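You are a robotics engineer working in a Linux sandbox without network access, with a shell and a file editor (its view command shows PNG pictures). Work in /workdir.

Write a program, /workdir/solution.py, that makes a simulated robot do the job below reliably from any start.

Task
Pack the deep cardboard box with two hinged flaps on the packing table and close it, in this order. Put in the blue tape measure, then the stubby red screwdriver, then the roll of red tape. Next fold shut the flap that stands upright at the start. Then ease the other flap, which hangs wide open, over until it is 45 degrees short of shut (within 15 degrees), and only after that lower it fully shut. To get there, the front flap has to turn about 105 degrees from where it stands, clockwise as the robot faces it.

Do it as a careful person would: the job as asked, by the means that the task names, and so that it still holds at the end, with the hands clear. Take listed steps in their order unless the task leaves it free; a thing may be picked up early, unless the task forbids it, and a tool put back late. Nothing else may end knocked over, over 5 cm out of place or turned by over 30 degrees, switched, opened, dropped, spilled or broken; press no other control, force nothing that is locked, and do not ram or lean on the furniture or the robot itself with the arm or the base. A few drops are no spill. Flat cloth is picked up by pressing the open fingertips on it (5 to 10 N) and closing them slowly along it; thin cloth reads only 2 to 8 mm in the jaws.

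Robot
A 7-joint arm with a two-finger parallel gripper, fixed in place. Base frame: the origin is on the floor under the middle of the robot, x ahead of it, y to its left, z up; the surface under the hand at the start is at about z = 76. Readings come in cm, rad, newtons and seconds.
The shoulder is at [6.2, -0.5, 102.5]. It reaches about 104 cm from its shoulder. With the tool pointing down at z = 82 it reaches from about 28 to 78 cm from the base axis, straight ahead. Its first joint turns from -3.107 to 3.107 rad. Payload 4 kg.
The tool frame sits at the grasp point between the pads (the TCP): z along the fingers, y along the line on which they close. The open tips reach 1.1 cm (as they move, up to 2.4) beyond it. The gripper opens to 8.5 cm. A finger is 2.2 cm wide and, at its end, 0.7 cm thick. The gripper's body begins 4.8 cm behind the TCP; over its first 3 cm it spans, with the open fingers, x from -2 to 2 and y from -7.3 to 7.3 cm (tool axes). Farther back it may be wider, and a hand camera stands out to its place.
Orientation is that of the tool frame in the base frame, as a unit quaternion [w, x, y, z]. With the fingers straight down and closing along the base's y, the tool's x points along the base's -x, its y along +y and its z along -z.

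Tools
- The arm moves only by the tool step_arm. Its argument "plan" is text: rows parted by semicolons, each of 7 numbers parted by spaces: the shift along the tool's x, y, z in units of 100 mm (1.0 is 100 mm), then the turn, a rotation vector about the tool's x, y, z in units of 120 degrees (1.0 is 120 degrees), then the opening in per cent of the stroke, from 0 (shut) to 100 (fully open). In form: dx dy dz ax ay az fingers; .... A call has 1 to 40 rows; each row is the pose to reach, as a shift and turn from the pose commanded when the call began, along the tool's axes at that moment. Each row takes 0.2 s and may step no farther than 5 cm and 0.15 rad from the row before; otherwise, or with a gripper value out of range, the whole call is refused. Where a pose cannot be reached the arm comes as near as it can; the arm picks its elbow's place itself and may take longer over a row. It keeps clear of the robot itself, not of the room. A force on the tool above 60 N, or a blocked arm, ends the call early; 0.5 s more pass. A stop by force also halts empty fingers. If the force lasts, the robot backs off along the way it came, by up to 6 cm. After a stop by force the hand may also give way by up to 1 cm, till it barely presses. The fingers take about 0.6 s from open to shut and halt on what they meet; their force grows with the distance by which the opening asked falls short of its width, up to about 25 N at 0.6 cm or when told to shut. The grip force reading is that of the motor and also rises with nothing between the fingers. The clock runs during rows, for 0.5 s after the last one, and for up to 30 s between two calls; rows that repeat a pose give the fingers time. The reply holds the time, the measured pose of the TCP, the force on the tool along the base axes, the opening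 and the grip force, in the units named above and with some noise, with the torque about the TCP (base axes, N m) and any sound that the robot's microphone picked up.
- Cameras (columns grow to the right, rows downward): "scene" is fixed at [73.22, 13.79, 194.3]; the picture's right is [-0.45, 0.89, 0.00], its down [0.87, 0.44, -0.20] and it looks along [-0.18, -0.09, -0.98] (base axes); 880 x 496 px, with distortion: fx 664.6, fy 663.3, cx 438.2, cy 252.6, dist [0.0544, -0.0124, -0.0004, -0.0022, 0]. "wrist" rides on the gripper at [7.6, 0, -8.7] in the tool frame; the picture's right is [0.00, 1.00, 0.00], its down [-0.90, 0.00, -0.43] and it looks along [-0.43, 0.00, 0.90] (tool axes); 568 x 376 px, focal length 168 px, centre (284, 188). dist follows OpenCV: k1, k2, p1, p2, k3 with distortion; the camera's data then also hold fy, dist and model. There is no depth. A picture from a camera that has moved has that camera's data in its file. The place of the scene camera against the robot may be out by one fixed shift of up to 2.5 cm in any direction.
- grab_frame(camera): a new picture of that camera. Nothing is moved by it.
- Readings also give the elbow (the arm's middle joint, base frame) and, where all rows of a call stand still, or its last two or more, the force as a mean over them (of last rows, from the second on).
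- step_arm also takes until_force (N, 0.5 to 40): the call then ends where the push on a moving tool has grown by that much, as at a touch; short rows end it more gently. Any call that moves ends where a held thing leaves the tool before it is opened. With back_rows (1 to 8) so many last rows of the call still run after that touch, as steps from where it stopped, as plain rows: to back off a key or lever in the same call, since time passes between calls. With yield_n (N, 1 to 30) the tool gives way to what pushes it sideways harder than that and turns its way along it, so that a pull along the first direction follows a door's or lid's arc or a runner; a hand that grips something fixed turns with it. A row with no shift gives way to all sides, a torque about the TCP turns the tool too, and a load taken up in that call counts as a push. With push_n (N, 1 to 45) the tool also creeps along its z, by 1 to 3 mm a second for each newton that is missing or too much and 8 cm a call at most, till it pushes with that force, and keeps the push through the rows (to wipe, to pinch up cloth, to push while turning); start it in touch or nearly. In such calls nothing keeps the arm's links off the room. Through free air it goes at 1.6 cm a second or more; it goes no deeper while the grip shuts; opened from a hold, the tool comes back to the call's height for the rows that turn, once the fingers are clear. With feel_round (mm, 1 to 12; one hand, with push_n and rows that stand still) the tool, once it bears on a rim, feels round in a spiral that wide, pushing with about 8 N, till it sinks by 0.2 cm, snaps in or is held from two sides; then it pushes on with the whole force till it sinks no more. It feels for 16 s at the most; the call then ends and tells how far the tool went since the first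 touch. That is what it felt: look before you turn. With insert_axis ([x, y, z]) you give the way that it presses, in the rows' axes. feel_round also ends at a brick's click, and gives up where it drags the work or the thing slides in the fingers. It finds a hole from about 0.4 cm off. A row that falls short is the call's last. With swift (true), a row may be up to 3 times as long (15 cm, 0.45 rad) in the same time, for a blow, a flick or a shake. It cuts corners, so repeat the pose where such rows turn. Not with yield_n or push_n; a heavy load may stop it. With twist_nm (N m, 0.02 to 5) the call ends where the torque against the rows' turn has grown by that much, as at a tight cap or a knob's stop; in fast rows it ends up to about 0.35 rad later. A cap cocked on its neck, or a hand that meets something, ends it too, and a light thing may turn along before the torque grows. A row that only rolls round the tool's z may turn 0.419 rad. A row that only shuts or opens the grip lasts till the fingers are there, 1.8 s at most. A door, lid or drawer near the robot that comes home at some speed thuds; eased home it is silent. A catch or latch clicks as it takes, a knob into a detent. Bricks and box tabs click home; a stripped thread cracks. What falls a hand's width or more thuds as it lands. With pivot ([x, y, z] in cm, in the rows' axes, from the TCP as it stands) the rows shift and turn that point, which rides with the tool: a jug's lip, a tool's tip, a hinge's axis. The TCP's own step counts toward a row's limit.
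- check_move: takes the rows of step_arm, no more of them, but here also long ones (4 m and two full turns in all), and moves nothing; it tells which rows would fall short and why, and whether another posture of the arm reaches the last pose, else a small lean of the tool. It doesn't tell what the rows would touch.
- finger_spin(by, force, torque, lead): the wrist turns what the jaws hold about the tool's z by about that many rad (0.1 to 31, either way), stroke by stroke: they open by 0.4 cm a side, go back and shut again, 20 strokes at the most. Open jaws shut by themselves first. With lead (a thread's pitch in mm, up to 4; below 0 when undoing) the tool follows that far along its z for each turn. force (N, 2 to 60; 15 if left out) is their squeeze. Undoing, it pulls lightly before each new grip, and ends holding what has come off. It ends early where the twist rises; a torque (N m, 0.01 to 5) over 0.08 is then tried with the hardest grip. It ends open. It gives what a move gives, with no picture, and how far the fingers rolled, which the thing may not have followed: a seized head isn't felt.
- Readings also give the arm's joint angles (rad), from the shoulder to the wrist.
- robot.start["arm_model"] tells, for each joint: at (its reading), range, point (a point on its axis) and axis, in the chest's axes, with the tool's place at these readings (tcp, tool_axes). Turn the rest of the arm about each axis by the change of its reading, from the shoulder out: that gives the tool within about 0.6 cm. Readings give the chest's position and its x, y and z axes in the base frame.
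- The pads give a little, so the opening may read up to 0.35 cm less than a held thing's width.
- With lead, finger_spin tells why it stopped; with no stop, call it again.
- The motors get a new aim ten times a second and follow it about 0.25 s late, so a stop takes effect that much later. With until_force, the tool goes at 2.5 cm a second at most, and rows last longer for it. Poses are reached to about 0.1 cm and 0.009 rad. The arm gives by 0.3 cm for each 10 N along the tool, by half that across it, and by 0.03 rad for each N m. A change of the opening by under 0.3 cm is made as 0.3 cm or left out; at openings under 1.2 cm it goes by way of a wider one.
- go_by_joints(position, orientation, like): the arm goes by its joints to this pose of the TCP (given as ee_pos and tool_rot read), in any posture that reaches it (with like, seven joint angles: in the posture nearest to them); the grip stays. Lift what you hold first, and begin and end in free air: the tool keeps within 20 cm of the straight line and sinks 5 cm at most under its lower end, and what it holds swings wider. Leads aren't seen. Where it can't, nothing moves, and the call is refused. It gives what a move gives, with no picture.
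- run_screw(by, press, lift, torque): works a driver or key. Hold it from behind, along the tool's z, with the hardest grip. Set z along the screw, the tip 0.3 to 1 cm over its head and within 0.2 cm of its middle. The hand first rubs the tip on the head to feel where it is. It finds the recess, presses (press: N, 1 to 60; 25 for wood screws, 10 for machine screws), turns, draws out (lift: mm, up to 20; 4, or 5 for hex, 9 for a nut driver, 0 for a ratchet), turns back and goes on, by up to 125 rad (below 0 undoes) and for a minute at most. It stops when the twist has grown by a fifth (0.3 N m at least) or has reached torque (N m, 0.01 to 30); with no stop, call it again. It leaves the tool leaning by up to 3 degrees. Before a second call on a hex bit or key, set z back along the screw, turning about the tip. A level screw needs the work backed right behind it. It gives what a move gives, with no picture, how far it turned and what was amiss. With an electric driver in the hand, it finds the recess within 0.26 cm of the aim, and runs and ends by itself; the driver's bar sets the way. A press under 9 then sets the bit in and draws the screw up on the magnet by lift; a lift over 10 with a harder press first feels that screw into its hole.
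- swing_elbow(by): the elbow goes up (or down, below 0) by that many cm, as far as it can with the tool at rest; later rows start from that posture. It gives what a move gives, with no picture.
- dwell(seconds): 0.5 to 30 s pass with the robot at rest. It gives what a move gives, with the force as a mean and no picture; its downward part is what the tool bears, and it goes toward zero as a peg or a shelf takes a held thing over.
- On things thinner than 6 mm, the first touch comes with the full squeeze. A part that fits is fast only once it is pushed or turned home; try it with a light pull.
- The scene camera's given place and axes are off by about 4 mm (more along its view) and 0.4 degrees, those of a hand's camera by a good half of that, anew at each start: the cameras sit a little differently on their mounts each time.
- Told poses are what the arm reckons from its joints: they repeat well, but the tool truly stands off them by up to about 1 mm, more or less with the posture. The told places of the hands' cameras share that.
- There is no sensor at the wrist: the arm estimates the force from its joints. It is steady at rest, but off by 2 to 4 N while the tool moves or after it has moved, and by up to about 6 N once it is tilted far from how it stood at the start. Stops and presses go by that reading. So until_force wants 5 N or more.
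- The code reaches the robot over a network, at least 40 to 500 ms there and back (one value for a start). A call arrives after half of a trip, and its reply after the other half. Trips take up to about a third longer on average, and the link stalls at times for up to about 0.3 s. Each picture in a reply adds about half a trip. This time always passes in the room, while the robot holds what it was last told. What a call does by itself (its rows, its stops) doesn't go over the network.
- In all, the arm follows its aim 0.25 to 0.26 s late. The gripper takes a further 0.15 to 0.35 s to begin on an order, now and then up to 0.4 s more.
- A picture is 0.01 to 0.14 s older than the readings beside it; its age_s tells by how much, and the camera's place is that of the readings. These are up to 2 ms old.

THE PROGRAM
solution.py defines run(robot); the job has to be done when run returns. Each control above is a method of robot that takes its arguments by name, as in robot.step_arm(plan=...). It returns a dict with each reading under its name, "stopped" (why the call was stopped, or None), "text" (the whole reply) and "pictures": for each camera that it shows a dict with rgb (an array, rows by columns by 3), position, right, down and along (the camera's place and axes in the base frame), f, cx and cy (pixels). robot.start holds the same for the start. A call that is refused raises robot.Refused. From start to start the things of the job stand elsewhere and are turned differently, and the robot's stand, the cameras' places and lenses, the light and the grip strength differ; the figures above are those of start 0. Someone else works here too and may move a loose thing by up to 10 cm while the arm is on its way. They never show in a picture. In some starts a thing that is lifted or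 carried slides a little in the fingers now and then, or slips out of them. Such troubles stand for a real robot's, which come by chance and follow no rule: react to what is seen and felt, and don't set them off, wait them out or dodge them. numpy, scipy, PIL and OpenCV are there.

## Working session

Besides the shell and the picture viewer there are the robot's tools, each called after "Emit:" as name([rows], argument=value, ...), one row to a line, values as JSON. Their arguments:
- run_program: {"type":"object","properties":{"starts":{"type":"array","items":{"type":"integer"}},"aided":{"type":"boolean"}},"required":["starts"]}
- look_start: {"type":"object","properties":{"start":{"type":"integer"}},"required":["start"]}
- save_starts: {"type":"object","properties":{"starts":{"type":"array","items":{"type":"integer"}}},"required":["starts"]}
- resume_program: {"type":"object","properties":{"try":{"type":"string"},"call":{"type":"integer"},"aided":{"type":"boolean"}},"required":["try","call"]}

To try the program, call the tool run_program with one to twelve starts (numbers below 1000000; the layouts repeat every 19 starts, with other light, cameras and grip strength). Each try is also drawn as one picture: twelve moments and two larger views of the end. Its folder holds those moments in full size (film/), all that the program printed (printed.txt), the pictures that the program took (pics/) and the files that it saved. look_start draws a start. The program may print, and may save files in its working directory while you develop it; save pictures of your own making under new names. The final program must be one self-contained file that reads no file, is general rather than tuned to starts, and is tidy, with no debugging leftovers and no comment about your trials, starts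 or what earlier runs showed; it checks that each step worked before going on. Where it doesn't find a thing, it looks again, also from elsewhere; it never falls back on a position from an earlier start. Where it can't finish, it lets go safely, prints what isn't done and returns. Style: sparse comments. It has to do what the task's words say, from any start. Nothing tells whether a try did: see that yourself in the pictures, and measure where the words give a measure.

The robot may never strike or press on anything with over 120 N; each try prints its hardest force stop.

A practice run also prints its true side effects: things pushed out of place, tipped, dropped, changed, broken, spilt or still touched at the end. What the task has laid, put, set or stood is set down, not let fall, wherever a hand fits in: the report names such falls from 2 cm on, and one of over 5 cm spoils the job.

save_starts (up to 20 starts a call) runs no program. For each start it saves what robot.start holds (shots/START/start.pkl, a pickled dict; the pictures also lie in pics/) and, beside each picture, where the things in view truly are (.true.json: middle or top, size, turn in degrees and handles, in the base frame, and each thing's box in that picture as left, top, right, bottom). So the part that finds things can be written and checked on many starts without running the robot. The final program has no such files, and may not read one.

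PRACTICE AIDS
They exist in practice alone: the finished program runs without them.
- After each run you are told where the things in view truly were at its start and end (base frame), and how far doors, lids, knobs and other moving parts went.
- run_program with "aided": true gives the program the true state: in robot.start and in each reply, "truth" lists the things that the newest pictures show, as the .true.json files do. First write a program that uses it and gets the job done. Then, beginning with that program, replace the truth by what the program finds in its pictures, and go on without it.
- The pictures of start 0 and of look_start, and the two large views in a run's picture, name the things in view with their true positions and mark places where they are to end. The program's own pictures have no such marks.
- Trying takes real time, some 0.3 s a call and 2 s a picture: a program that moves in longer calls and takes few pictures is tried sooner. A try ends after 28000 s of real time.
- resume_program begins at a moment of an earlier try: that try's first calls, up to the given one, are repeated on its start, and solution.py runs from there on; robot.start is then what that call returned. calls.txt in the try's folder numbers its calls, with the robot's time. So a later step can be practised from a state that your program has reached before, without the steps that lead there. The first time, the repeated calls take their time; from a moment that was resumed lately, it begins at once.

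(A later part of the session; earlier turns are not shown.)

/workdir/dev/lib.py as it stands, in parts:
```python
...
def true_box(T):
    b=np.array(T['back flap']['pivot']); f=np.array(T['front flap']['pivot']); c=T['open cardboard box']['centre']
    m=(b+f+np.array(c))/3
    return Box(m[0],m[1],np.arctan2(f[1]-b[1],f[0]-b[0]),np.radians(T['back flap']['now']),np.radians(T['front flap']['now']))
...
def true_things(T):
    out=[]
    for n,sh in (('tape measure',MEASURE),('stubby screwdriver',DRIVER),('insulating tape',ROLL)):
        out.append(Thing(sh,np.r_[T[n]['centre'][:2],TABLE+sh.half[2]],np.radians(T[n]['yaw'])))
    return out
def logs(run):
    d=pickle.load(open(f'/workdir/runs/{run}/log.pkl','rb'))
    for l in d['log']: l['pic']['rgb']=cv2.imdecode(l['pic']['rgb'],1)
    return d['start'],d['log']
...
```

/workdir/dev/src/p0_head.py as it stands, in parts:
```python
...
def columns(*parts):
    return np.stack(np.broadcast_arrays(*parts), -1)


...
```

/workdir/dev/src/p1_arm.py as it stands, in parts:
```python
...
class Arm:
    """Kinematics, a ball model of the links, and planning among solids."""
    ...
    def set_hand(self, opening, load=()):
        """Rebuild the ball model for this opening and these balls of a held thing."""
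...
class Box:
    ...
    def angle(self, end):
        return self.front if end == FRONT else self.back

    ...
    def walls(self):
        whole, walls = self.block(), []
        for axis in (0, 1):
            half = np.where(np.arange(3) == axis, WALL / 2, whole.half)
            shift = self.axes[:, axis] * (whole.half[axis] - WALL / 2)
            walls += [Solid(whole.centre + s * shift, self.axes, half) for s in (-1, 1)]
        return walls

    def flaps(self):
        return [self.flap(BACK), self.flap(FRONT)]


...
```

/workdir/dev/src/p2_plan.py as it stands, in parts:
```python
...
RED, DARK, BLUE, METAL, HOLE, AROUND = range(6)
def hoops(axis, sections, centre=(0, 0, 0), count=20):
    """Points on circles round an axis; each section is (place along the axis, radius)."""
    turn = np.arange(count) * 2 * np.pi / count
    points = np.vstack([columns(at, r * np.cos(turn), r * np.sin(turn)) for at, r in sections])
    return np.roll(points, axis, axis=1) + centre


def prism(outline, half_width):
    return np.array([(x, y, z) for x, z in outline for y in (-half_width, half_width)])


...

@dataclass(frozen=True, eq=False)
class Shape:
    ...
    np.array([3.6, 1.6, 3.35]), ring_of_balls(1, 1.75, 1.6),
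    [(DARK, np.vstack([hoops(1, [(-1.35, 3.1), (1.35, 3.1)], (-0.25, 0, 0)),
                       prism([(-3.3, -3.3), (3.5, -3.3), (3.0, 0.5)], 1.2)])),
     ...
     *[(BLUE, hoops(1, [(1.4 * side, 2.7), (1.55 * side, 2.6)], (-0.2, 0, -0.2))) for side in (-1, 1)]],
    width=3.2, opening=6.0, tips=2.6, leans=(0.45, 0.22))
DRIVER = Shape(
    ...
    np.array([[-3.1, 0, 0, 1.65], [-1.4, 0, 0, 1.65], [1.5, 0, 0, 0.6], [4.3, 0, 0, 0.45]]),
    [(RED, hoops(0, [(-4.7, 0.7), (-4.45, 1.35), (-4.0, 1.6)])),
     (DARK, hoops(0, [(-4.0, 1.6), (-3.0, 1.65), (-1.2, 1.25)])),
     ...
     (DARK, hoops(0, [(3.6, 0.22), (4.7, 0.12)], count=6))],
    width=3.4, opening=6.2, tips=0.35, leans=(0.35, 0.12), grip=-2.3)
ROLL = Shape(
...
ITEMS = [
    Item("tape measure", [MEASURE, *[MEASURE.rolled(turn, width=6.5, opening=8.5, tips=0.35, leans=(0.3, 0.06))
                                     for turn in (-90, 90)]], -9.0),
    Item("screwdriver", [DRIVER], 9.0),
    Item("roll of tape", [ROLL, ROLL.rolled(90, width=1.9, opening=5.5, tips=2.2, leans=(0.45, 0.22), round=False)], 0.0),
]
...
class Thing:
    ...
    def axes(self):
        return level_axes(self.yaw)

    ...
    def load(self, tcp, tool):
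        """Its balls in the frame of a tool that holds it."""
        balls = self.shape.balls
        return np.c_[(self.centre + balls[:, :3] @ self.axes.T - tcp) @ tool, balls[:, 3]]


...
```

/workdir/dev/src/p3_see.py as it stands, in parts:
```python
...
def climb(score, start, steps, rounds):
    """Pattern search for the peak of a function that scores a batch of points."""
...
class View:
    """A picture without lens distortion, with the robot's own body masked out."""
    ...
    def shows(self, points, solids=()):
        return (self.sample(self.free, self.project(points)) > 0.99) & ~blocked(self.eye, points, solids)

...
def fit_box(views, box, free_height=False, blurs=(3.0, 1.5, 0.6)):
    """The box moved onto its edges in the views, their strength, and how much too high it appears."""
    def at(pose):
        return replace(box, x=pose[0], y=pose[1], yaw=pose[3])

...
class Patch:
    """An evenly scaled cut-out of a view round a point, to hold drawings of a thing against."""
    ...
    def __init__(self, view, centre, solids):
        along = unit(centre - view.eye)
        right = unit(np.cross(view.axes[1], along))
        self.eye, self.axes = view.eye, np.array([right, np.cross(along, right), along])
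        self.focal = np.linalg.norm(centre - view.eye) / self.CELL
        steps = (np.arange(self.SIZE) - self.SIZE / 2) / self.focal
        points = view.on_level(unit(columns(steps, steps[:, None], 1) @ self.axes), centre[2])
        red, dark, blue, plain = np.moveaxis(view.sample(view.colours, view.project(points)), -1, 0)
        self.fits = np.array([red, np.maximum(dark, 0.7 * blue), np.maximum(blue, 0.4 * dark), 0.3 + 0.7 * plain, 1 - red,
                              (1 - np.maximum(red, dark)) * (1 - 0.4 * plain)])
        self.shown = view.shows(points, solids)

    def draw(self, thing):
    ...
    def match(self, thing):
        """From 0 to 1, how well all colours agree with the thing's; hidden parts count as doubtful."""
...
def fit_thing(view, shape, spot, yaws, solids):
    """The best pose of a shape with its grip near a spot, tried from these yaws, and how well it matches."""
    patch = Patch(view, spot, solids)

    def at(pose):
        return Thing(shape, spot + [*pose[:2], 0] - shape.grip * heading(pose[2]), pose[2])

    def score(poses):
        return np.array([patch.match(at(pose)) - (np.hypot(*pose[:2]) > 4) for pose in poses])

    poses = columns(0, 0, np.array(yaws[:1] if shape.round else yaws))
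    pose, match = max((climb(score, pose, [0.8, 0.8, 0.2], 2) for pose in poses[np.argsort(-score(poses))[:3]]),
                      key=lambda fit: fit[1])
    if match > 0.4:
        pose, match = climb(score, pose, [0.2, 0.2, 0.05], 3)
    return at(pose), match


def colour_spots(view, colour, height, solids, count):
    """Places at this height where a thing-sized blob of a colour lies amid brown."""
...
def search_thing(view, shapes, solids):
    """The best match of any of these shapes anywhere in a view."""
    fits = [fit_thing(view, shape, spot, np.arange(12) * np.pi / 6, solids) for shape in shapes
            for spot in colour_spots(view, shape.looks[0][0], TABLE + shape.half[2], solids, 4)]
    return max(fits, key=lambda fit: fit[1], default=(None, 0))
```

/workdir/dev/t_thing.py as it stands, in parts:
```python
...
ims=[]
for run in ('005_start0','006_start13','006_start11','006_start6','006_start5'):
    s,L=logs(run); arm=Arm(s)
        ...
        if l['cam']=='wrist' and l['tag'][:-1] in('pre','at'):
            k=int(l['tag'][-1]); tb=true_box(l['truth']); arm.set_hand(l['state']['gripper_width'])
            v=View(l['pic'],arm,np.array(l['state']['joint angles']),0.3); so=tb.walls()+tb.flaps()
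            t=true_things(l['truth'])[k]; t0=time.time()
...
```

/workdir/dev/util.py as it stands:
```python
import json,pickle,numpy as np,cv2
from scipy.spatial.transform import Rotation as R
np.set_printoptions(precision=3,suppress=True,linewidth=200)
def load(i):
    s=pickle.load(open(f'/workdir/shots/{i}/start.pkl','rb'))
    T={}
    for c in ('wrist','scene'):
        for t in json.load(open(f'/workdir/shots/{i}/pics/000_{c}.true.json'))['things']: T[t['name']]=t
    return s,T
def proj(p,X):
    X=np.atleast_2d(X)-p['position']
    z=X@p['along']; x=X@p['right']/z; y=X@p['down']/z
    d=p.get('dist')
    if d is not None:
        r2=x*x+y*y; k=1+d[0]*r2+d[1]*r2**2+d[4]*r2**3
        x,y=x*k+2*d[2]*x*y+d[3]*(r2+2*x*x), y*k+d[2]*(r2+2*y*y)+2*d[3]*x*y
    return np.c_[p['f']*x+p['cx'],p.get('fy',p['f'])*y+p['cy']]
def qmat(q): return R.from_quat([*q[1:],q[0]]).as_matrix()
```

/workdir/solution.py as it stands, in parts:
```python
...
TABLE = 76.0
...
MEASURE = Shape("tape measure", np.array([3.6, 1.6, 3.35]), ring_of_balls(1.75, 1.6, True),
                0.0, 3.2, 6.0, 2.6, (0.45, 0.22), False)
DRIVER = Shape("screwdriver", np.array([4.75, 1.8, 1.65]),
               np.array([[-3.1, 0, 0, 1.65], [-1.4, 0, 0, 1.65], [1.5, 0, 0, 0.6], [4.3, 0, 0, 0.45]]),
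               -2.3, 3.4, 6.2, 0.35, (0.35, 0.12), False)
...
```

View /tmp/a.png

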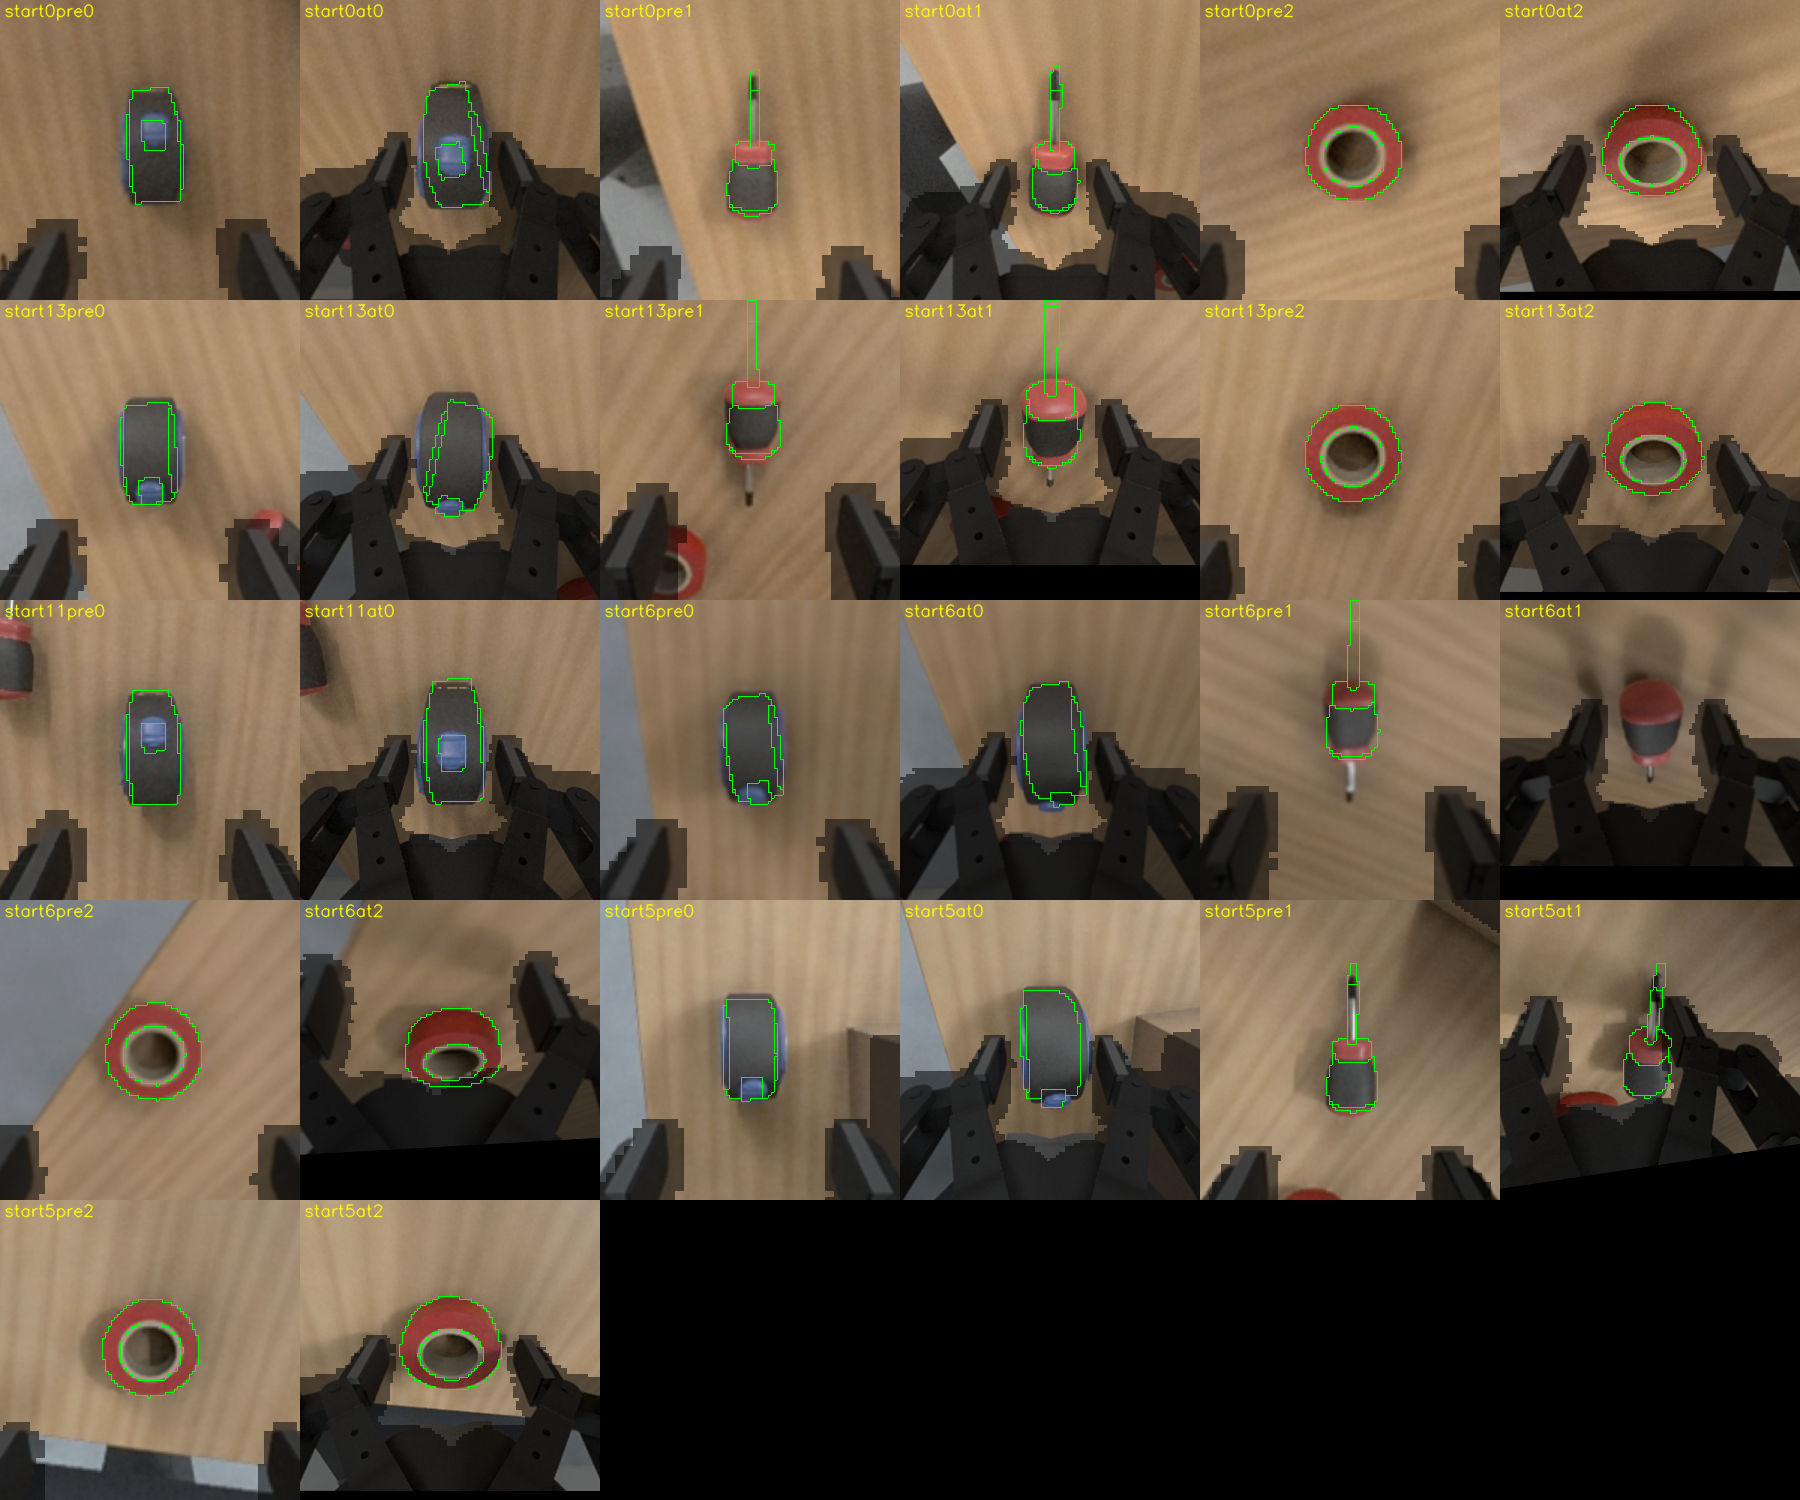

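```bash
cd /workdir/dev; export OMP_NUM_THREADS=1; cat > tune.py <<'E'
from lib import *
import sys
k=int(sys.argv[1]); D=[]
def add(p,T,arm,q):
    try: t=true_things(T)[k]
    except KeyError: return
    tb=true_box(T); so=tb.walls()+tb.flaps(); v=View(p,arm,np.array(q),0.3)
    if T[('tape measure','stubby screwdriver')[k]]['centre'][2]>79.5-1.7*k: return
    if not v.shows(t.centre[None],so)[0] or np.linalg.norm(v.eye-t.centre)>45: return
    P=Patch(v,t.centre,so)
    if P.match(t)>.6 and P.shown[P.draw(t)<5].mean()>.8: D.append([P,t,t.centre.copy()])
for run in ('005_start0','006_start13','006_start11','006_start6','006_start5'):
    s,L=logs(run); arm=Arm(s)
    for l in L:
        if l['cam']=='wrist': arm.set_hand(l['state']['gripper_width']); add(l['pic'],l['truth'],arm,l['state']['joint angles'])
print(len(D))
def make(p):
    if k==0:
        w,r,cx,cz,bx,fx,fz,w2,dw,dr,dx,dz,ux,uz,uw,ul=p
        return replace(MEASURE,looks=[(DARK,np.vstack([hoops(1,[(-w,r),(w,r)],(cx,0,cz)),prism([(bx,-3.3),(fx,-3.3),(fz,0.5)],w2)])),
          (BLUE,prism([(ux-ul,uz+.6*ul+.2),(ux-ul,uz+.6*ul-.2),(ux+ul,uz-.6*ul-.2),(ux+ul,uz-.6*ul+.2)],uw)),
          *[(BLUE,hoops(1,[(w*side,dr),(dw*side,dr-.15)],(dx,0,dz))) for side in (-1,1)]])
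    a,ra,b,rb,c,rc,d,rd,e,re_,f,rf,g,h=p
    return replace(DRIVER,looks=[(RED,hoops(0,[(a,ra),(b,rb),(c,rc)])),(DARK,hoops(0,[(c,rc),(d,rd),(e,re_)])),(RED,hoops(0,[(e,rf),(f,rf)])),(METAL,hoops(0,[(f,.22),(g,.22)],count=6)),(DARK,hoops(0,[(g,.22),(h,.12)],count=6))])
p=np.array([[1.5,3.1,-.25,0,-3.3,3.5,3.0,1.3,1.75,2.7,-.2,-.2,1.8,2.7,.55,.55],[-4.6,.7,-4.3,1.35,-3.8,1.6,-3,1.65,-.8,1.25,.2,1.2,3.6,4.7]][k])
for it in range(3):
    def sc(ps): return np.array([np.mean([P.match(Thing(sh,c,t.yaw)) for P,t,c in D]) for sh in map(make,ps)])
    p,m=climb(sc,p,np.full(len(p),.2),2); p,m=climb(sc,p,np.full(len(p),.1),2); sh=make(p); off=[]
    for d in D:
        P,t,c=d
        o,_=climb(lambda os:np.array([P.match(Thing(sh,t.centre+[*o,0],t.yaw)) for o in os]),[0,0],[.2,.2],3); off.append(np.r_[o,0]@t.axes)
    off=np.array(off); print(m,p.round(2).tolist(),off.mean(0),off.std(0))
    for d,o in zip(D,off-off.mean(0)): d[2]=d[1].centre+d[1].axes@o
E
python tune.py 0 > /tmp/o1 & python tune.py 1; wait; cat /tmp/o1
```

```text
12
0.8786019009787897 [-4.6, 0.8, -4.35, 1.35, -3.45, 1.7, -3.0, 1.45, -0.75, 1.05, 0.4, 1.15, 3.5, 3.5] [ 0.05  -0.078  0.   ] [0.171 0.14  0.   ]
0.8978433934730298 [-4.5, 0.8, -4.3, 1.35, -3.45, 1.75, -3.0, 1.45, -0.65, 1.0, 0.45, 1.2, 2.8, 2.85] [ 0.001 -0.07   0.   ] [0.18  0.141 0.   ]
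0.9025838057994949 [-4.5, 0.7, -4.3, 1.35, -3.4, 1.8, -3.0, 1.45, -0.7, 1.0, 0.45, 1.2, 2.8, 2.8] [-0.016 -0.053  0.   ] [0.194 0.138 0.   ]
10
0.9294784123826897 [1.8, 2.9, -0.3, 0.2, -3.4, 3.0, 3.4, 1.3, 1.85, 2.3, -0.2, -0.2, 2.2, 2.7, 0.6, 0.55] [-0.024 -0.044  0.   ] [0.15  0.087 0.   ]
0.9424450541232261 [1.8, 2.85, -0.25, 0.3, -3.35, 3.1, 3.6, 1.2, 1.75, 2.2, -0.4, -0.2, 2.0, 2.65, 0.6, 0.55] [-0.002 -0.049  0.   ] [0.122 0.107 0.   ]
0.9423988057017791 [1.85, 2.85, -0.25, 0.3, -3.4, 3.1, 3.6, 1.2, 1.7, 2.1, -0.35, -0.2, 2.0, 2.65, 0.6, 0.55] [ 0.032 -0.041  0.   ] [0.151 0.103 0.   ]
```

```bash
cd /workdir/dev; export OMP_NUM_THREADS=1; python - <<'E'
s=open('src/p2_plan.py').read()
a=s.index('    [(DARK, np.vstack([hoops(1'); b=s.index('    width=3.2, opening=6.0')
s=s[:a]+'''    [(DARK, np.vstack([hoops(1, [(-1.75, 2.65), (-1.4, 3.1), (1.4, 3.1), (1.75, 2.65)], (-0.25, 0, 0.1)),
                       prism([(-3.4, -3.3), (3.3, -3.3), (3.3, 0.5)], 1.25)])),
     (BLUE, prism([(1.45, 3.15), (1.45, 2.8), (2.55, 2.1), (2.55, 2.5)], 0.58)),
     *[(BLUE, hoops(1, [(y, 2.5)], (-0.25, 0, -0.1))) for y in (-1.75, 1.75)]],
'''+s[b:]
a=s.index('    [(RED, hoops(0, [(-4.7'); b=s.index('    width=3.4, opening=6.2')
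s=s[:a]+'''    [(RED, hoops(0, [(-4.55, 0.7), (-4.3, 1.35), (-3.55, 1.72)])),
     (DARK, hoops(0, [(-3.55, 1.7), (-2.6, 1.55), (-0.7, 1.1)])),
     (RED, hoops(0, [(-0.7, 1.18), (0.45, 1.18)])),
     (METAL, hoops(0, [(0.45, 0.2), (4.6, 0.15)], count=6))],
'''+s[b:]
open('src/p2_plan.py','w').write(s)
s=open('src/p3_see.py').read()
a=s.index('    poses = columns(0, 0, np.array(yaws'); b=s.index('    return at(pose), match')
s=s[:a]+'''    fits = [climb(score, [0, 0, yaw], [0.8, 0.8, 0.25], 1) for yaw in (yaws[:1] if shape.round else yaws)]
    fits.sort(key=lambda fit: -fit[1])
    if fits[0][1] > 0.4:
        fits = [climb(score, pose, [0.4, 0.4, 0.12], 4) for pose, _ in fits[:2]]
    pose, match = max(fits, key=lambda fit: fit[1])
'''+s[b:]
s=s.replace("np.arange(12) * np.pi / 6","np.arange(6) * np.pi / 3").replace("0.3 + 0.7 * plain","0.15 + 0.85 * plain")
open('src/p3_see.py','w').write(s)
E
python t_thing.py
cat > t_thing2.py <<'E'
from lib import *
import time,sys
N=('tape measure','stubby screwdriver','insulating tape')
for i in map(int,sys.argv[1:]):
    s,T=load(i); arm=Arm(s); tb=true_box(T); q=np.array(s['joint angles'])
    for cam in ('scene','wrist'):
        v=View(s['pictures'][cam],arm,q,2.5 if cam=='scene' else .3)
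        if cam=='scene':
            b,st,dz=fit_box([v],tb,True); v.eye=v.eye+[tb.x-b.x,tb.y-b.y,0]
        so=tb.walls()+tb.flaps(); out=[]
        for k,t in enumerate(true_things(T)):
            fits=[fit_thing(v,sh,sp,np.arange(6)*np.pi/3,so) for sh in ITEMS[k].shapes for sp in colour_spots(v,sh.looks[0][0],TABLE+sh.half[2],so,4)]
            good=[f for f in fits if f[0].shape is t.shape and np.linalg.norm(f[0].centre-t.centre)<3]
            same=[f for f in fits if f not in good and np.linalg.norm((f[0].centre-t.centre)[:2])<6]
            bad=[f for f in fits if f not in good+same]
            g=max(good,key=lambda f:f[1],default=None); P=Patch(v,t.centre,so); vis=P.shown[P.draw(t)<5].mean() if (t.centre-v.eye)@v.axes[2]>5 else 0
            bb=max(bad,key=lambda f:f[1],default=(None,0))
            print(i,cam,k,'%.2f'%vis,'%.2f'%(g[1] if g else 0),'%.2f'%max([f[1] for f in same],default=0),'%.2f'%bb[1],
              '%.2f %.1f'%((np.linalg.norm(g[0].centre-t.centre),np.degrees(np.angle(np.exp(1j*(g[0].yaw-t.yaw))))*(k<2)) if g else (0,0)), *((*bb[0].centre[:2].round(),ITEMS[k].shapes.index(bb[0].shape)) if bb[0] else (0,0,0)))
E
cat > an2.py <<'E'
import numpy as np
np.set_printoptions(precision=2,suppress=True,linewidth=200)
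R=[l.split() for f in('/tmp/o1','/tmp/o2') for l in open(f)]
for cam in('scene','wrist'):
  for k in '012':
    A=np.array([[float(x) for x in r[3:9]] for r in R if r[1]==cam and r[2]==k]); v=A[:,0]>.9
    print(cam,k,v.sum(),'good',np.percentile(A[v,1],[0,5,50]),'bad',np.percentile(A[:,3],[50,95,100]),'err',np.percentile(A[v,4],[50,95,100]),'yaw',np.percentile(abs(A[v,5]),[50,90,100]))
for r in R:
    vis,g,sm,b=map(float,r[3:7])
    if (vis>.7 and g<max(sm,b,.6)+.02) or b>.66: print(*r)
E
python t_thing2.py $(seq 0 37) > /tmp/o1 & python t_thing2.py $(seq 38 75) > /tmp/o2; wait; python an2.py
```

```text
005_start0 pre0 0 m 0.95 true m 0.92 [ 0.1  -0.24] yaw 2.2 t 0.88
005_start0 at0 0 m 0.93 true m 0.88 [-0.28 -0.16] yaw -0.4 t 0.95
005_start0 pre1 0 m 0.94 true m 0.90 [ 0.13 -0.18] yaw -0.8 t 0.20
005_start0 at1 0 m 0.93 true m 0.87 [-0.07 -0.19] yaw 0.0 t 0.20
005_start0 pre2 0 m 0.94 true m 0.94 [0.   0.05] yaw 161.0 t 0.17
005_start0 at2 0 m 0.93 true m 0.90 [ 0.14 -0.11] yaw 159.2 t 0.18
006_start13 pre0 0 m 0.95 true m 0.95 [0. 0.] yaw 2.4 t 0.73
006_start13 at0 0 m 0.92 true m 0.87 [0.44 0.15] yaw -1.1 t 0.32
006_start13 pre1 0 m 0.86 true m 0.84 [-0.08 -0.08] yaw -2.7 t 0.20
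006_start13 at1 0 m 0.88 true m 0.87 [-0.03  0.04] yaw 0.2 t 0.13
006_start13 pre2 0 m 0.95 true m 0.94 [-0.07 -0.07] yaw -72.1 t 0.17
006_start13 at2 0 m 0.96 true m 0.94 [ 0.   -0.14] yaw -58.3 t 0.16
006_start11 pre0 0 m 0.96 true m 0.96 [ 0.05 -0.05] yaw -0.5 t 0.92
006_start11 at0 0 m 0.95 true m 0.95 [ 0.1 -0.1] yaw 0.7 t 1.02
006_start6 pre0 0 m 0.95 true m 0.95 [0.05 0.  ] yaw 0.3 t 0.74
006_start6 at0 0 m 0.95 true m 0.91 [0.2  0.01] yaw -1.2 t 0.57
006_start6 pre1 0 m 0.90 true m 0.90 [ 0.01 -0.06] yaw -2.2 t 0.25
006_start6 at1 0 m 0.88 true m 0.87 [-0.07  0.01] yaw 1.1 t 0.21
006_start6 pre2 0 m 0.96 true m 0.94 [-0.07 -0.09] yaw -63.1 t 0.17
006_start6 at2 0 m 0.94 true m 0.93 [-0.09 -0.04] yaw -66.7 t 0.16
006_start5 pre0 0 m 0.93 true m 0.92 [-0.15 -0.11] yaw 2.0 t 0.53
006_start5 at0 0 m 0.95 true m 0.94 [ 0.  -0.1] yaw -0.4 t 0.54
006_start5 pre1 0 m 0.91 true m 0.83 [ 0.23 -0.08] yaw -2.6 t 0.20
006_start5 at1 0 m 0.86 true m 0.77 [0.67 0.11] yaw -0.6 t 0.20
006_start5 pre2 0 m 0.98 true m 0.90 [-0.29  0.03] yaw 157.3 t 0.16
006_start5 at2 0 m 0.98 true m 0.88 [-0.34  0.13] yaw 136.1 t 0.17Traceback (most recent call last):
  File "/workdir/dev/t_thing2.py", line 14, in <module>
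    same=[f for f in fits if f not in good and np.linalg.norm((f[0].centre-t.centre)[:2])<6]
                             ^^^^^^^^^^^^^
  File "<string>", line 13, in __eq__
ValueError: The truth value of an array with more than one element is ambiguous. Use a.any() or a.all()
Traceback (most recent call last):
  File "/workdir/dev/t_thing2.py", line 14, in <module>
    same=[f for f in fits if f not in good and np.linalg.norm((f[0].centre-t.centre)[:2])<6]
                             ^^^^^^^^^^^^^
  File "<string>", line 13, in __eq__
ValueError: The truth value of an array with more than one element is ambiguous. Use a.any() or a.all()
Traceback (most recent call last):
  File "/workdir/dev/an2.py", line 6, in <module>
    A=np.array([[float(x) for x in r[3:9]] for r in R if r[1]==cam and r[2]==k]); v=A[:,0]>.9
                                                                                    ~^^^^^
IndexError: too many indices for array: array is 1-dimensional, but 2 were indexed
```

```bash
cd /workdir/dev; export OMP_NUM_THREADS=1; sed -i 's/^@dataclass$/@dataclass(frozen=True, eq=False)/' src/p2_plan.py; python t_thing2.py $(seq 0 37) > /tmp/o1 & python t_thing2.py $(seq 38 75) > /tmp/o2; wait; python an2.py
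```

```text
scene 0 74 good [0.   0.75 0.85] bad [0.57 0.62 0.66] err [0.36 0.76 1.28] yaw [ 2.5   6.17 11.3 ]
scene 1 76 good [0.   0.69 0.82] bad [0.58 0.61 0.63] err [0.46 1.13 2.76] yaw [1.6  3.45 6.6 ]
scene 2 74 good [0.   0.88 0.92] bad [0.7  0.74 0.75] err [0.36 0.93 1.41] yaw [0. 0. 0.]
wrist 0 66 good [0.57 0.67 0.77] bad [0.58 0.64 0.7 ] err [0.54 1.75 2.64] yaw [ 10.4 136.6 168. ]
wrist 1 68 good [0.   0.   0.75] bad [0.4  0.6  0.62] err [0.27 0.69 0.75] yaw [ 1.1   5.97 12.9 ]
wrist 2 68 good [0.83 0.86 0.91] bad [0.7  0.75 0.79] err [0.3  0.68 0.94] yaw [0. 0. 0.]
0 scene 2 1.00 0.95 0.78 0.69 1.13 0.0 35.0 -1.0 1
0 wrist 2 1.00 0.93 0.76 0.71 0.50 0.0 32.0 -0.0 1
1 scene 2 1.00 0.89 0.79 0.71 0.58 0.0 69.0 6.0 1
2 scene 1 1.00 0.00 0.74 0.55 0.00 0.0 82.0 27.0 0
2 scene 2 1.00 0.90 0.79 0.68 0.18 0.0 43.0 14.0 1
2 wrist 1 1.00 0.61 0.00 0.43 0.07 0.4 52.0 0.0 0
2 wrist 2 1.00 0.90 0.72 0.79 0.22 0.0 42.0 16.0 1
3 scene 2 1.00 0.95 0.78 0.69 0.18 -0.0 32.0 -9.0 1
3 wrist 2 1.00 0.91 0.76 0.73 0.41 -0.0 31.0 -9.0 1
4 scene 2 1.00 0.94 0.74 0.74 0.32 0.0 49.0 -3.0 1
4 wrist 2 1.00 0.92 0.73 0.73 0.68 0.0 48.0 -3.0 1
5 scene 2 1.00 0.91 0.78 0.73 0.28 0.0 46.0 9.0 1
5 wrist 2 1.00 0.92 0.75 0.75 0.00 0.0 46.0 9.0 1
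6 scene 2 1.00 0.88 0.76 0.70 0.18 -0.0 40.0 22.0 1
6 wrist 2 1.00 0.85 0.73 0.70 0.25 -0.0 38.0 22.0 1
7 scene 2 1.00 0.91 0.79 0.69 0.25 -0.0 62.0 -29.0 1
7 wrist 0 1.00 0.77 0.78 0.57 0.25 -92.9 8.0 -24.0 0
7 wrist 1 1.00 0.00 0.68 0.32 0.00 0.0 43.0 -25.0 0
8 scene 2 1.00 0.94 0.73 0.73 0.71 -0.0 47.0 5.0 1
8 wrist 2 1.00 0.89 0.77 0.75 0.30 -0.0 45.0 4.0 1
9 scene 2 1.00 0.92 0.78 0.72 0.32 0.0 48.0 35.0 1
9 wrist 2 1.00 0.92 0.71 0.70 0.11 0.0 45.0 34.0 1
10 scene 2 1.00 0.89 0.73 0.67 0.51 -0.0 59.0 -2.0 1
11 scene 2 1.00 0.93 0.77 0.70 0.45 0.0 41.0 23.0 1
11 wrist 2 1.00 0.91 0.72 0.73 0.00 0.0 40.0 23.0 1
12 scene 2 1.00 0.91 0.78 0.71 0.25 -0.0 42.0 22.0 1
12 wrist 2 1.00 0.91 0.71 0.72 0.58 -0.0 41.0 22.0 1
13 scene 2 1.00 0.93 0.74 0.73 0.90 -0.0 44.0 54.0 1
14 scene 2 1.00 0.92 0.73 0.71 0.85 0.0 27.0 58.0 1
14 wrist 2 1.00 0.95 0.76 0.70 0.67 0.0 25.0 59.0 1
15 scene 2 1.00 0.93 0.73 0.70 0.57 -0.0 52.0 -1.0 1
15 wrist 2 1.00 0.90 0.74 0.69 0.25 -0.0 52.0 -3.0 1
16 scene 2 1.00 0.90 0.76 0.73 0.81 -0.0 37.0 -4.0 1
16 wrist 2 1.00 0.91 0.74 0.67 0.39 -0.0 35.0 -6.0 1
17 scene 2 1.00 0.93 0.76 0.71 0.81 -0.0 37.0 22.0 1
17 wrist 2 1.00 0.91 0.77 0.69 0.25 -0.0 35.0 18.0 1
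18 scene 2 1.00 0.92 0.73 0.70 1.30 -0.0 50.0 1.0 1
18 wrist 2 1.00 0.91 0.77 0.70 0.25 -0.0 47.0 -1.0 1
19 scene 2 1.00 0.94 0.77 0.70 0.36 0.0 34.0 -1.0 1
19 wrist 2 1.00 0.91 0.77 0.69 0.07 0.0 32.0 -1.0 1
20 scene 0 1.00 0.00 0.62 0.60 0.00 0.0 32.0 -32.0 0
20 scene 1 1.00 0.46 0.00 0.61 0.30 -0.1 54.0 -39.0 0
20 scene 2 1.00 0.90 0.78 0.71 0.41 0.0 69.0 5.0 1
21 scene 2 1.00 0.93 0.78 0.69 0.22 0.0 42.0 14.0 1
21 wrist 2 1.00 0.92 0.72 0.77 0.30 -0.0 42.0 16.0 1
22 scene 2 1.00 0.94 0.75 0.73 0.11 -0.0 32.0 -9.0 1
22 wrist 1 1.00 0.00 0.67 0.47 0.00 0.0 47.0 11.0 0
22 wrist 2 1.00 0.91 0.76 0.73 0.25 -0.0 32.0 -10.0 1
23 scene 2 1.00 0.93 0.76 0.72 0.54 0.0 48.0 -3.0 1
23 wrist 1 1.00 0.00 0.71 0.32 0.00 0.0 48.0 9.0 0
23 wrist 2 1.00 0.91 0.77 0.70 0.40 0.0 48.0 -4.0 1
24 wrist 2 1.00 0.93 0.76 0.73 0.32 0.0 45.0 10.0 1
25 scene 2 1.00 0.91 0.75 0.69 0.14 -0.0 40.0 22.0 1
25 wrist 2 1.00 0.86 0.00 0.68 0.94 -0.0 38.0 20.0 1
26 scene 2 1.00 0.90 0.79 0.71 0.22 -0.0 62.0 -30.0 1
26 wrist 1 1.00 0.00 0.66 0.57 0.00 0.0 77.0 -72.0 0
27 scene 2 1.00 0.90 0.78 0.74 0.36 -0.0 46.0 5.0 1
27 wrist 2 1.00 0.91 0.75 0.74 0.32 -0.0 45.0 4.0 1
28 scene 2 1.00 0.92 0.80 0.72 0.54 0.0 46.0 34.0 1
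28 wrist 1 1.00 0.60 0.00 0.46 0.54 12.9 50.0 -12.0 0
28 wrist 2 1.00 0.91 0.00 0.74 0.56 0.0 45.0 35.0 1
29 scene 2 1.00 0.89 0.72 0.69 0.85 0.0 60.0 20.0 1
29 wrist 0 1.00 0.57 0.51 0.49 2.64 81.6 118.0 12.0 0
29 wrist 2 1.00 0.88 0.77 0.70 0.14 0.0 58.0 21.0 1
30 scene 2 1.00 0.94 0.75 0.69 0.61 0.0 41.0 23.0 1
30 wrist 2 1.00 0.91 0.77 0.73 0.32 0.0 40.0 22.0 1
31 scene 2 1.00 0.92 0.77 0.73 0.34 -0.0 42.0 22.0 1
31 wrist 2 0.97 0.88 0.73 0.73 0.25 -0.0 41.0 23.0 1
32 scene 2 1.00 0.93 0.79 0.69 0.45 -0.0 43.0 54.0 1
32 wrist 0 1.00 0.76 0.55 0.70 0.41 24.5 106.0 49.0 1
32 wrist 1 1.00 0.00 0.68 0.56 0.00 0.0 82.0 15.0 0
33 scene 2 1.00 0.95 0.78 0.69 0.30 0.0 25.0 59.0 1
33 wrist 0 1.00 0.81 0.82 0.63 0.89 -6.6 14.0 37.0 0
34 scene 2 1.00 0.93 0.76 0.67 0.05 -0.0 52.0 -3.0 1
34 wrist 1 1.00 0.00 0.72 0.62 0.00 0.0 67.0 53.0 0
34 wrist 2 1.00 0.89 0.00 0.72 0.30 -0.0 51.0 -1.0 1
35 scene 2 1.00 0.92 0.76 0.75 1.41 -0.0 37.0 -4.0 1
35 wrist 2 1.00 0.94 0.75 0.72 0.78 -0.0 35.0 -3.0 1
36 scene 2 1.00 0.92 0.73 0.72 0.25 -0.0 37.0 21.0 1
36 wrist 2 1.00 0.91 0.74 0.71 0.51 -0.0 36.0 19.0 1
37 scene 2 1.00 0.92 0.73 0.70 0.32 -0.0 49.0 0.0 1
37 wrist 1 1.00 0.00 0.69 0.38 0.00 0.0 47.0 -18.0 0
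37 wrist 2 1.00 0.92 0.71 0.70 0.21 -0.0 48.0 0.0 1
38 scene 2 1.00 0.93 0.78 0.68 0.20 0.0 33.0 -1.0 1
38 wrist 2 1.00 0.92 0.73 0.72 0.14 -0.0 32.0 -1.0 1
39 scene 2 1.00 0.89 0.78 0.71 0.50 0.0 70.0 6.0 1
40 scene 2 1.00 0.95 0.74 0.71 0.71 -0.0 42.0 16.0 1
40 wrist 2 1.00 0.91 0.71 0.75 0.10 0.0 42.0 15.0 1
41 scene 2 1.00 0.94 0.78 0.74 0.62 -0.0 33.0 -8.0 1
41 wrist 2 1.00 0.91 0.76 0.71 0.11 -0.0 31.0 -10.0 1
42 scene 0 1.00 0.00 0.87 0.60 0.00 0.0 110.0 -11.0 0
42 scene 2 1.00 0.00 0.94 0.74 0.00 0.0 52.0 -4.0 1
42 wrist 1 1.00 0.00 0.62 0.29 0.00 0.0 48.0 9.0 0
42 wrist 2 1.00 0.92 0.74 0.73 0.28 0.0 48.0 -3.0 1
43 scene 2 1.00 0.93 0.79 0.70 0.45 0.0 47.0 9.0 1
43 wrist 2 1.00 0.92 0.77 0.74 0.22 -0.0 46.0 9.0 1
44 scene 2 1.00 0.90 0.78 0.71 0.25 -0.0 40.0 22.0 1
44 wrist 1 1.00 0.00 0.62 0.52 0.00 0.0 75.0 32.0 0
44 wrist 2 1.00 0.83 0.00 0.67 0.20 -0.0 52.0 29.0 1
45 scene 2 1.00 0.96 0.78 0.69 0.11 -0.0 62.0 -30.0 1
45 wrist 0 1.00 0.77 0.83 0.58 0.58 -98.1 11.0 -22.0 0
45 wrist 1 1.00 0.00 0.70 0.31 0.00 0.0 40.0 -22.0 0
46 scene 2 1.00 0.95 0.74 0.70 0.22 -0.0 46.0 5.0 1
46 wrist 1 1.00 0.00 0.69 0.31 0.00 0.0 59.0 -13.0 0
46 wrist 2 1.00 0.89 0.77 0.73 0.00 -0.0 45.0 4.0 1
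47 scene 2 1.00 0.94 0.77 0.70 0.69 0.0 48.0 36.0 1
47 wrist 1 1.00 0.00 0.73 0.29 0.00 0.0 52.0 -9.0 0
47 wrist 2 1.00 0.91 0.74 0.67 0.10 0.0 45.0 35.0 1
48 scene 2 1.00 0.87 0.75 0.68 0.50 -0.0 60.0 21.0 1
49 scene 2 0.54 0.79 0.77 0.70 0.58 0.0 40.0 23.0 1
49 wrist 2 1.00 0.92 0.78 0.74 0.41 0.0 40.0 22.0 1
50 scene 2 1.00 0.87 0.74 0.70 0.07 -0.0 41.0 23.0 1
50 wrist 2 1.00 0.90 0.79 0.72 0.32 -0.0 40.0 23.0 1
51 scene 2 1.00 0.92 0.74 0.71 0.30 -0.0 44.0 54.0 1
52 scene 2 1.00 0.92 0.73 0.71 0.74 0.0 26.0 59.0 1
52 wrist 2 1.00 0.96 0.73 0.69 0.32 0.0 25.0 58.0 1
53 scene 2 1.00 0.91 0.75 0.67 1.00 -0.0 53.0 0.0 1
53 wrist 1 0.74 0.00 0.69 0.43 0.00 0.0 57.0 -21.0 0
53 wrist 2 1.00 0.86 0.69 0.71 0.58 -0.0 49.0 2.0 1
54 scene 2 1.00 0.90 0.77 0.73 0.47 -0.0 36.0 -4.0 1
54 wrist 2 1.00 0.91 0.77 0.68 0.27 -0.0 34.0 -6.0 1
55 scene 2 1.00 0.92 0.76 0.73 0.11 -0.0 37.0 21.0 1
55 wrist 2 1.00 0.91 0.76 0.70 0.32 -0.0 35.0 20.0 1
56 scene 2 1.00 0.89 0.75 0.72 0.45 -0.0 49.0 -0.0 1
56 wrist 2 1.00 0.92 0.77 0.71 0.35 -0.0 46.0 -1.0 1
57 scene 2 1.00 0.93 0.75 0.69 0.10 -0.0 32.0 -0.0 1
57 wrist 1 1.00 0.00 0.75 0.45 0.00 0.0 43.0 -18.0 0
57 wrist 2 1.00 0.92 0.70 0.71 0.49 -0.0 32.0 -0.0 1
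58 scene 2 1.00 0.91 0.78 0.73 0.64 0.0 69.0 6.0 1
59 wrist 2 1.00 0.92 0.77 0.74 0.10 0.0 42.0 16.0 1
60 scene 2 1.00 0.95 0.77 0.72 0.34 -0.0 33.0 -9.0 1
60 wrist 2 1.00 0.92 0.76 0.76 0.00 -0.0 33.0 -9.0 1
61 wrist 1 1.00 0.00 0.66 0.51 0.00 0.0 100.0 2.0 0
61 wrist 2 1.00 0.90 0.71 0.70 0.32 0.0 47.0 -4.0 1
62 scene 2 1.00 0.92 0.77 0.71 0.45 0.0 46.0 10.0 1
62 wrist 2 1.00 0.92 0.77 0.72 0.36 0.0 46.0 10.0 1
63 scene 2 1.00 0.90 0.72 0.69 0.81 -0.0 41.0 22.0 1
63 wrist 2 1.00 0.89 0.72 0.69 0.00 -0.0 39.0 22.0 1
64 scene 2 1.00 0.92 0.79 0.71 0.14 -0.0 56.0 -61.0 1
64 wrist 0 1.00 0.74 0.79 0.56 0.54 -109.0 -2.0 -58.0 0
65 scene 2 1.00 0.94 0.77 0.72 0.59 -0.0 47.0 5.0 1
65 wrist 2 1.00 0.91 0.70 0.76 0.39 -0.0 44.0 5.0 1
66 scene 2 1.00 0.91 0.79 0.69 0.60 0.0 48.0 34.0 1
66 wrist 1 1.00 0.00 0.72 0.30 0.00 0.0 77.0 56.0 0
67 scene 2 0.59 0.78 0.74 0.68 0.64 0.0 60.0 20.0 1
68 scene 0 1.00 0.00 0.86 0.55 0.00 0.0 29.0 -13.0 0
68 scene 1 1.00 0.00 0.88 0.56 0.00 0.0 97.0 2.0 0
68 scene 2 1.00 0.00 0.94 0.69 0.00 0.0 40.0 19.0 1
68 wrist 2 1.00 0.92 0.75 0.72 0.68 -0.0 39.0 23.0 1
69 scene 2 1.00 0.88 0.76 0.72 0.25 -0.0 41.0 24.0 1
69 wrist 2 1.00 0.90 0.73 0.72 0.86 -0.0 41.0 22.0 1
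70 scene 2 1.00 0.90 0.78 0.70 0.20 -0.0 42.0 54.0 1
71 scene 2 1.00 0.96 0.72 0.68 0.66 0.0 26.0 58.0 1
71 wrist 2 1.00 0.95 0.71 0.69 0.22 0.0 24.0 58.0 1
72 scene 2 1.00 0.92 0.74 0.73 0.30 -0.0 53.0 -2.0 1
72 wrist 2 1.00 0.87 0.00 0.69 0.36 -0.0 52.0 -14.0 1
73 scene 2 1.00 0.95 0.74 0.71 0.57 -0.0 37.0 -5.0 1
73 wrist 2 1.00 0.93 0.71 0.73 0.36 -0.0 36.0 -4.0 1
74 scene 2 1.00 0.93 0.78 0.70 0.32 -0.0 38.0 17.0 1
74 wrist 2 1.00 0.92 0.73 0.71 0.36 -0.0 36.0 20.0 1
75 scene 2 1.00 0.90 0.76 0.71 0.14 -0.0 48.0 -0.0 1
75 wrist 1 1.00 0.00 0.68 0.35 0.00 0.0 46.0 -19.0 0
75 wrist 2 1.00 0.93 0.74 0.71 0.22 -0.0 48.0 0.0 1
```

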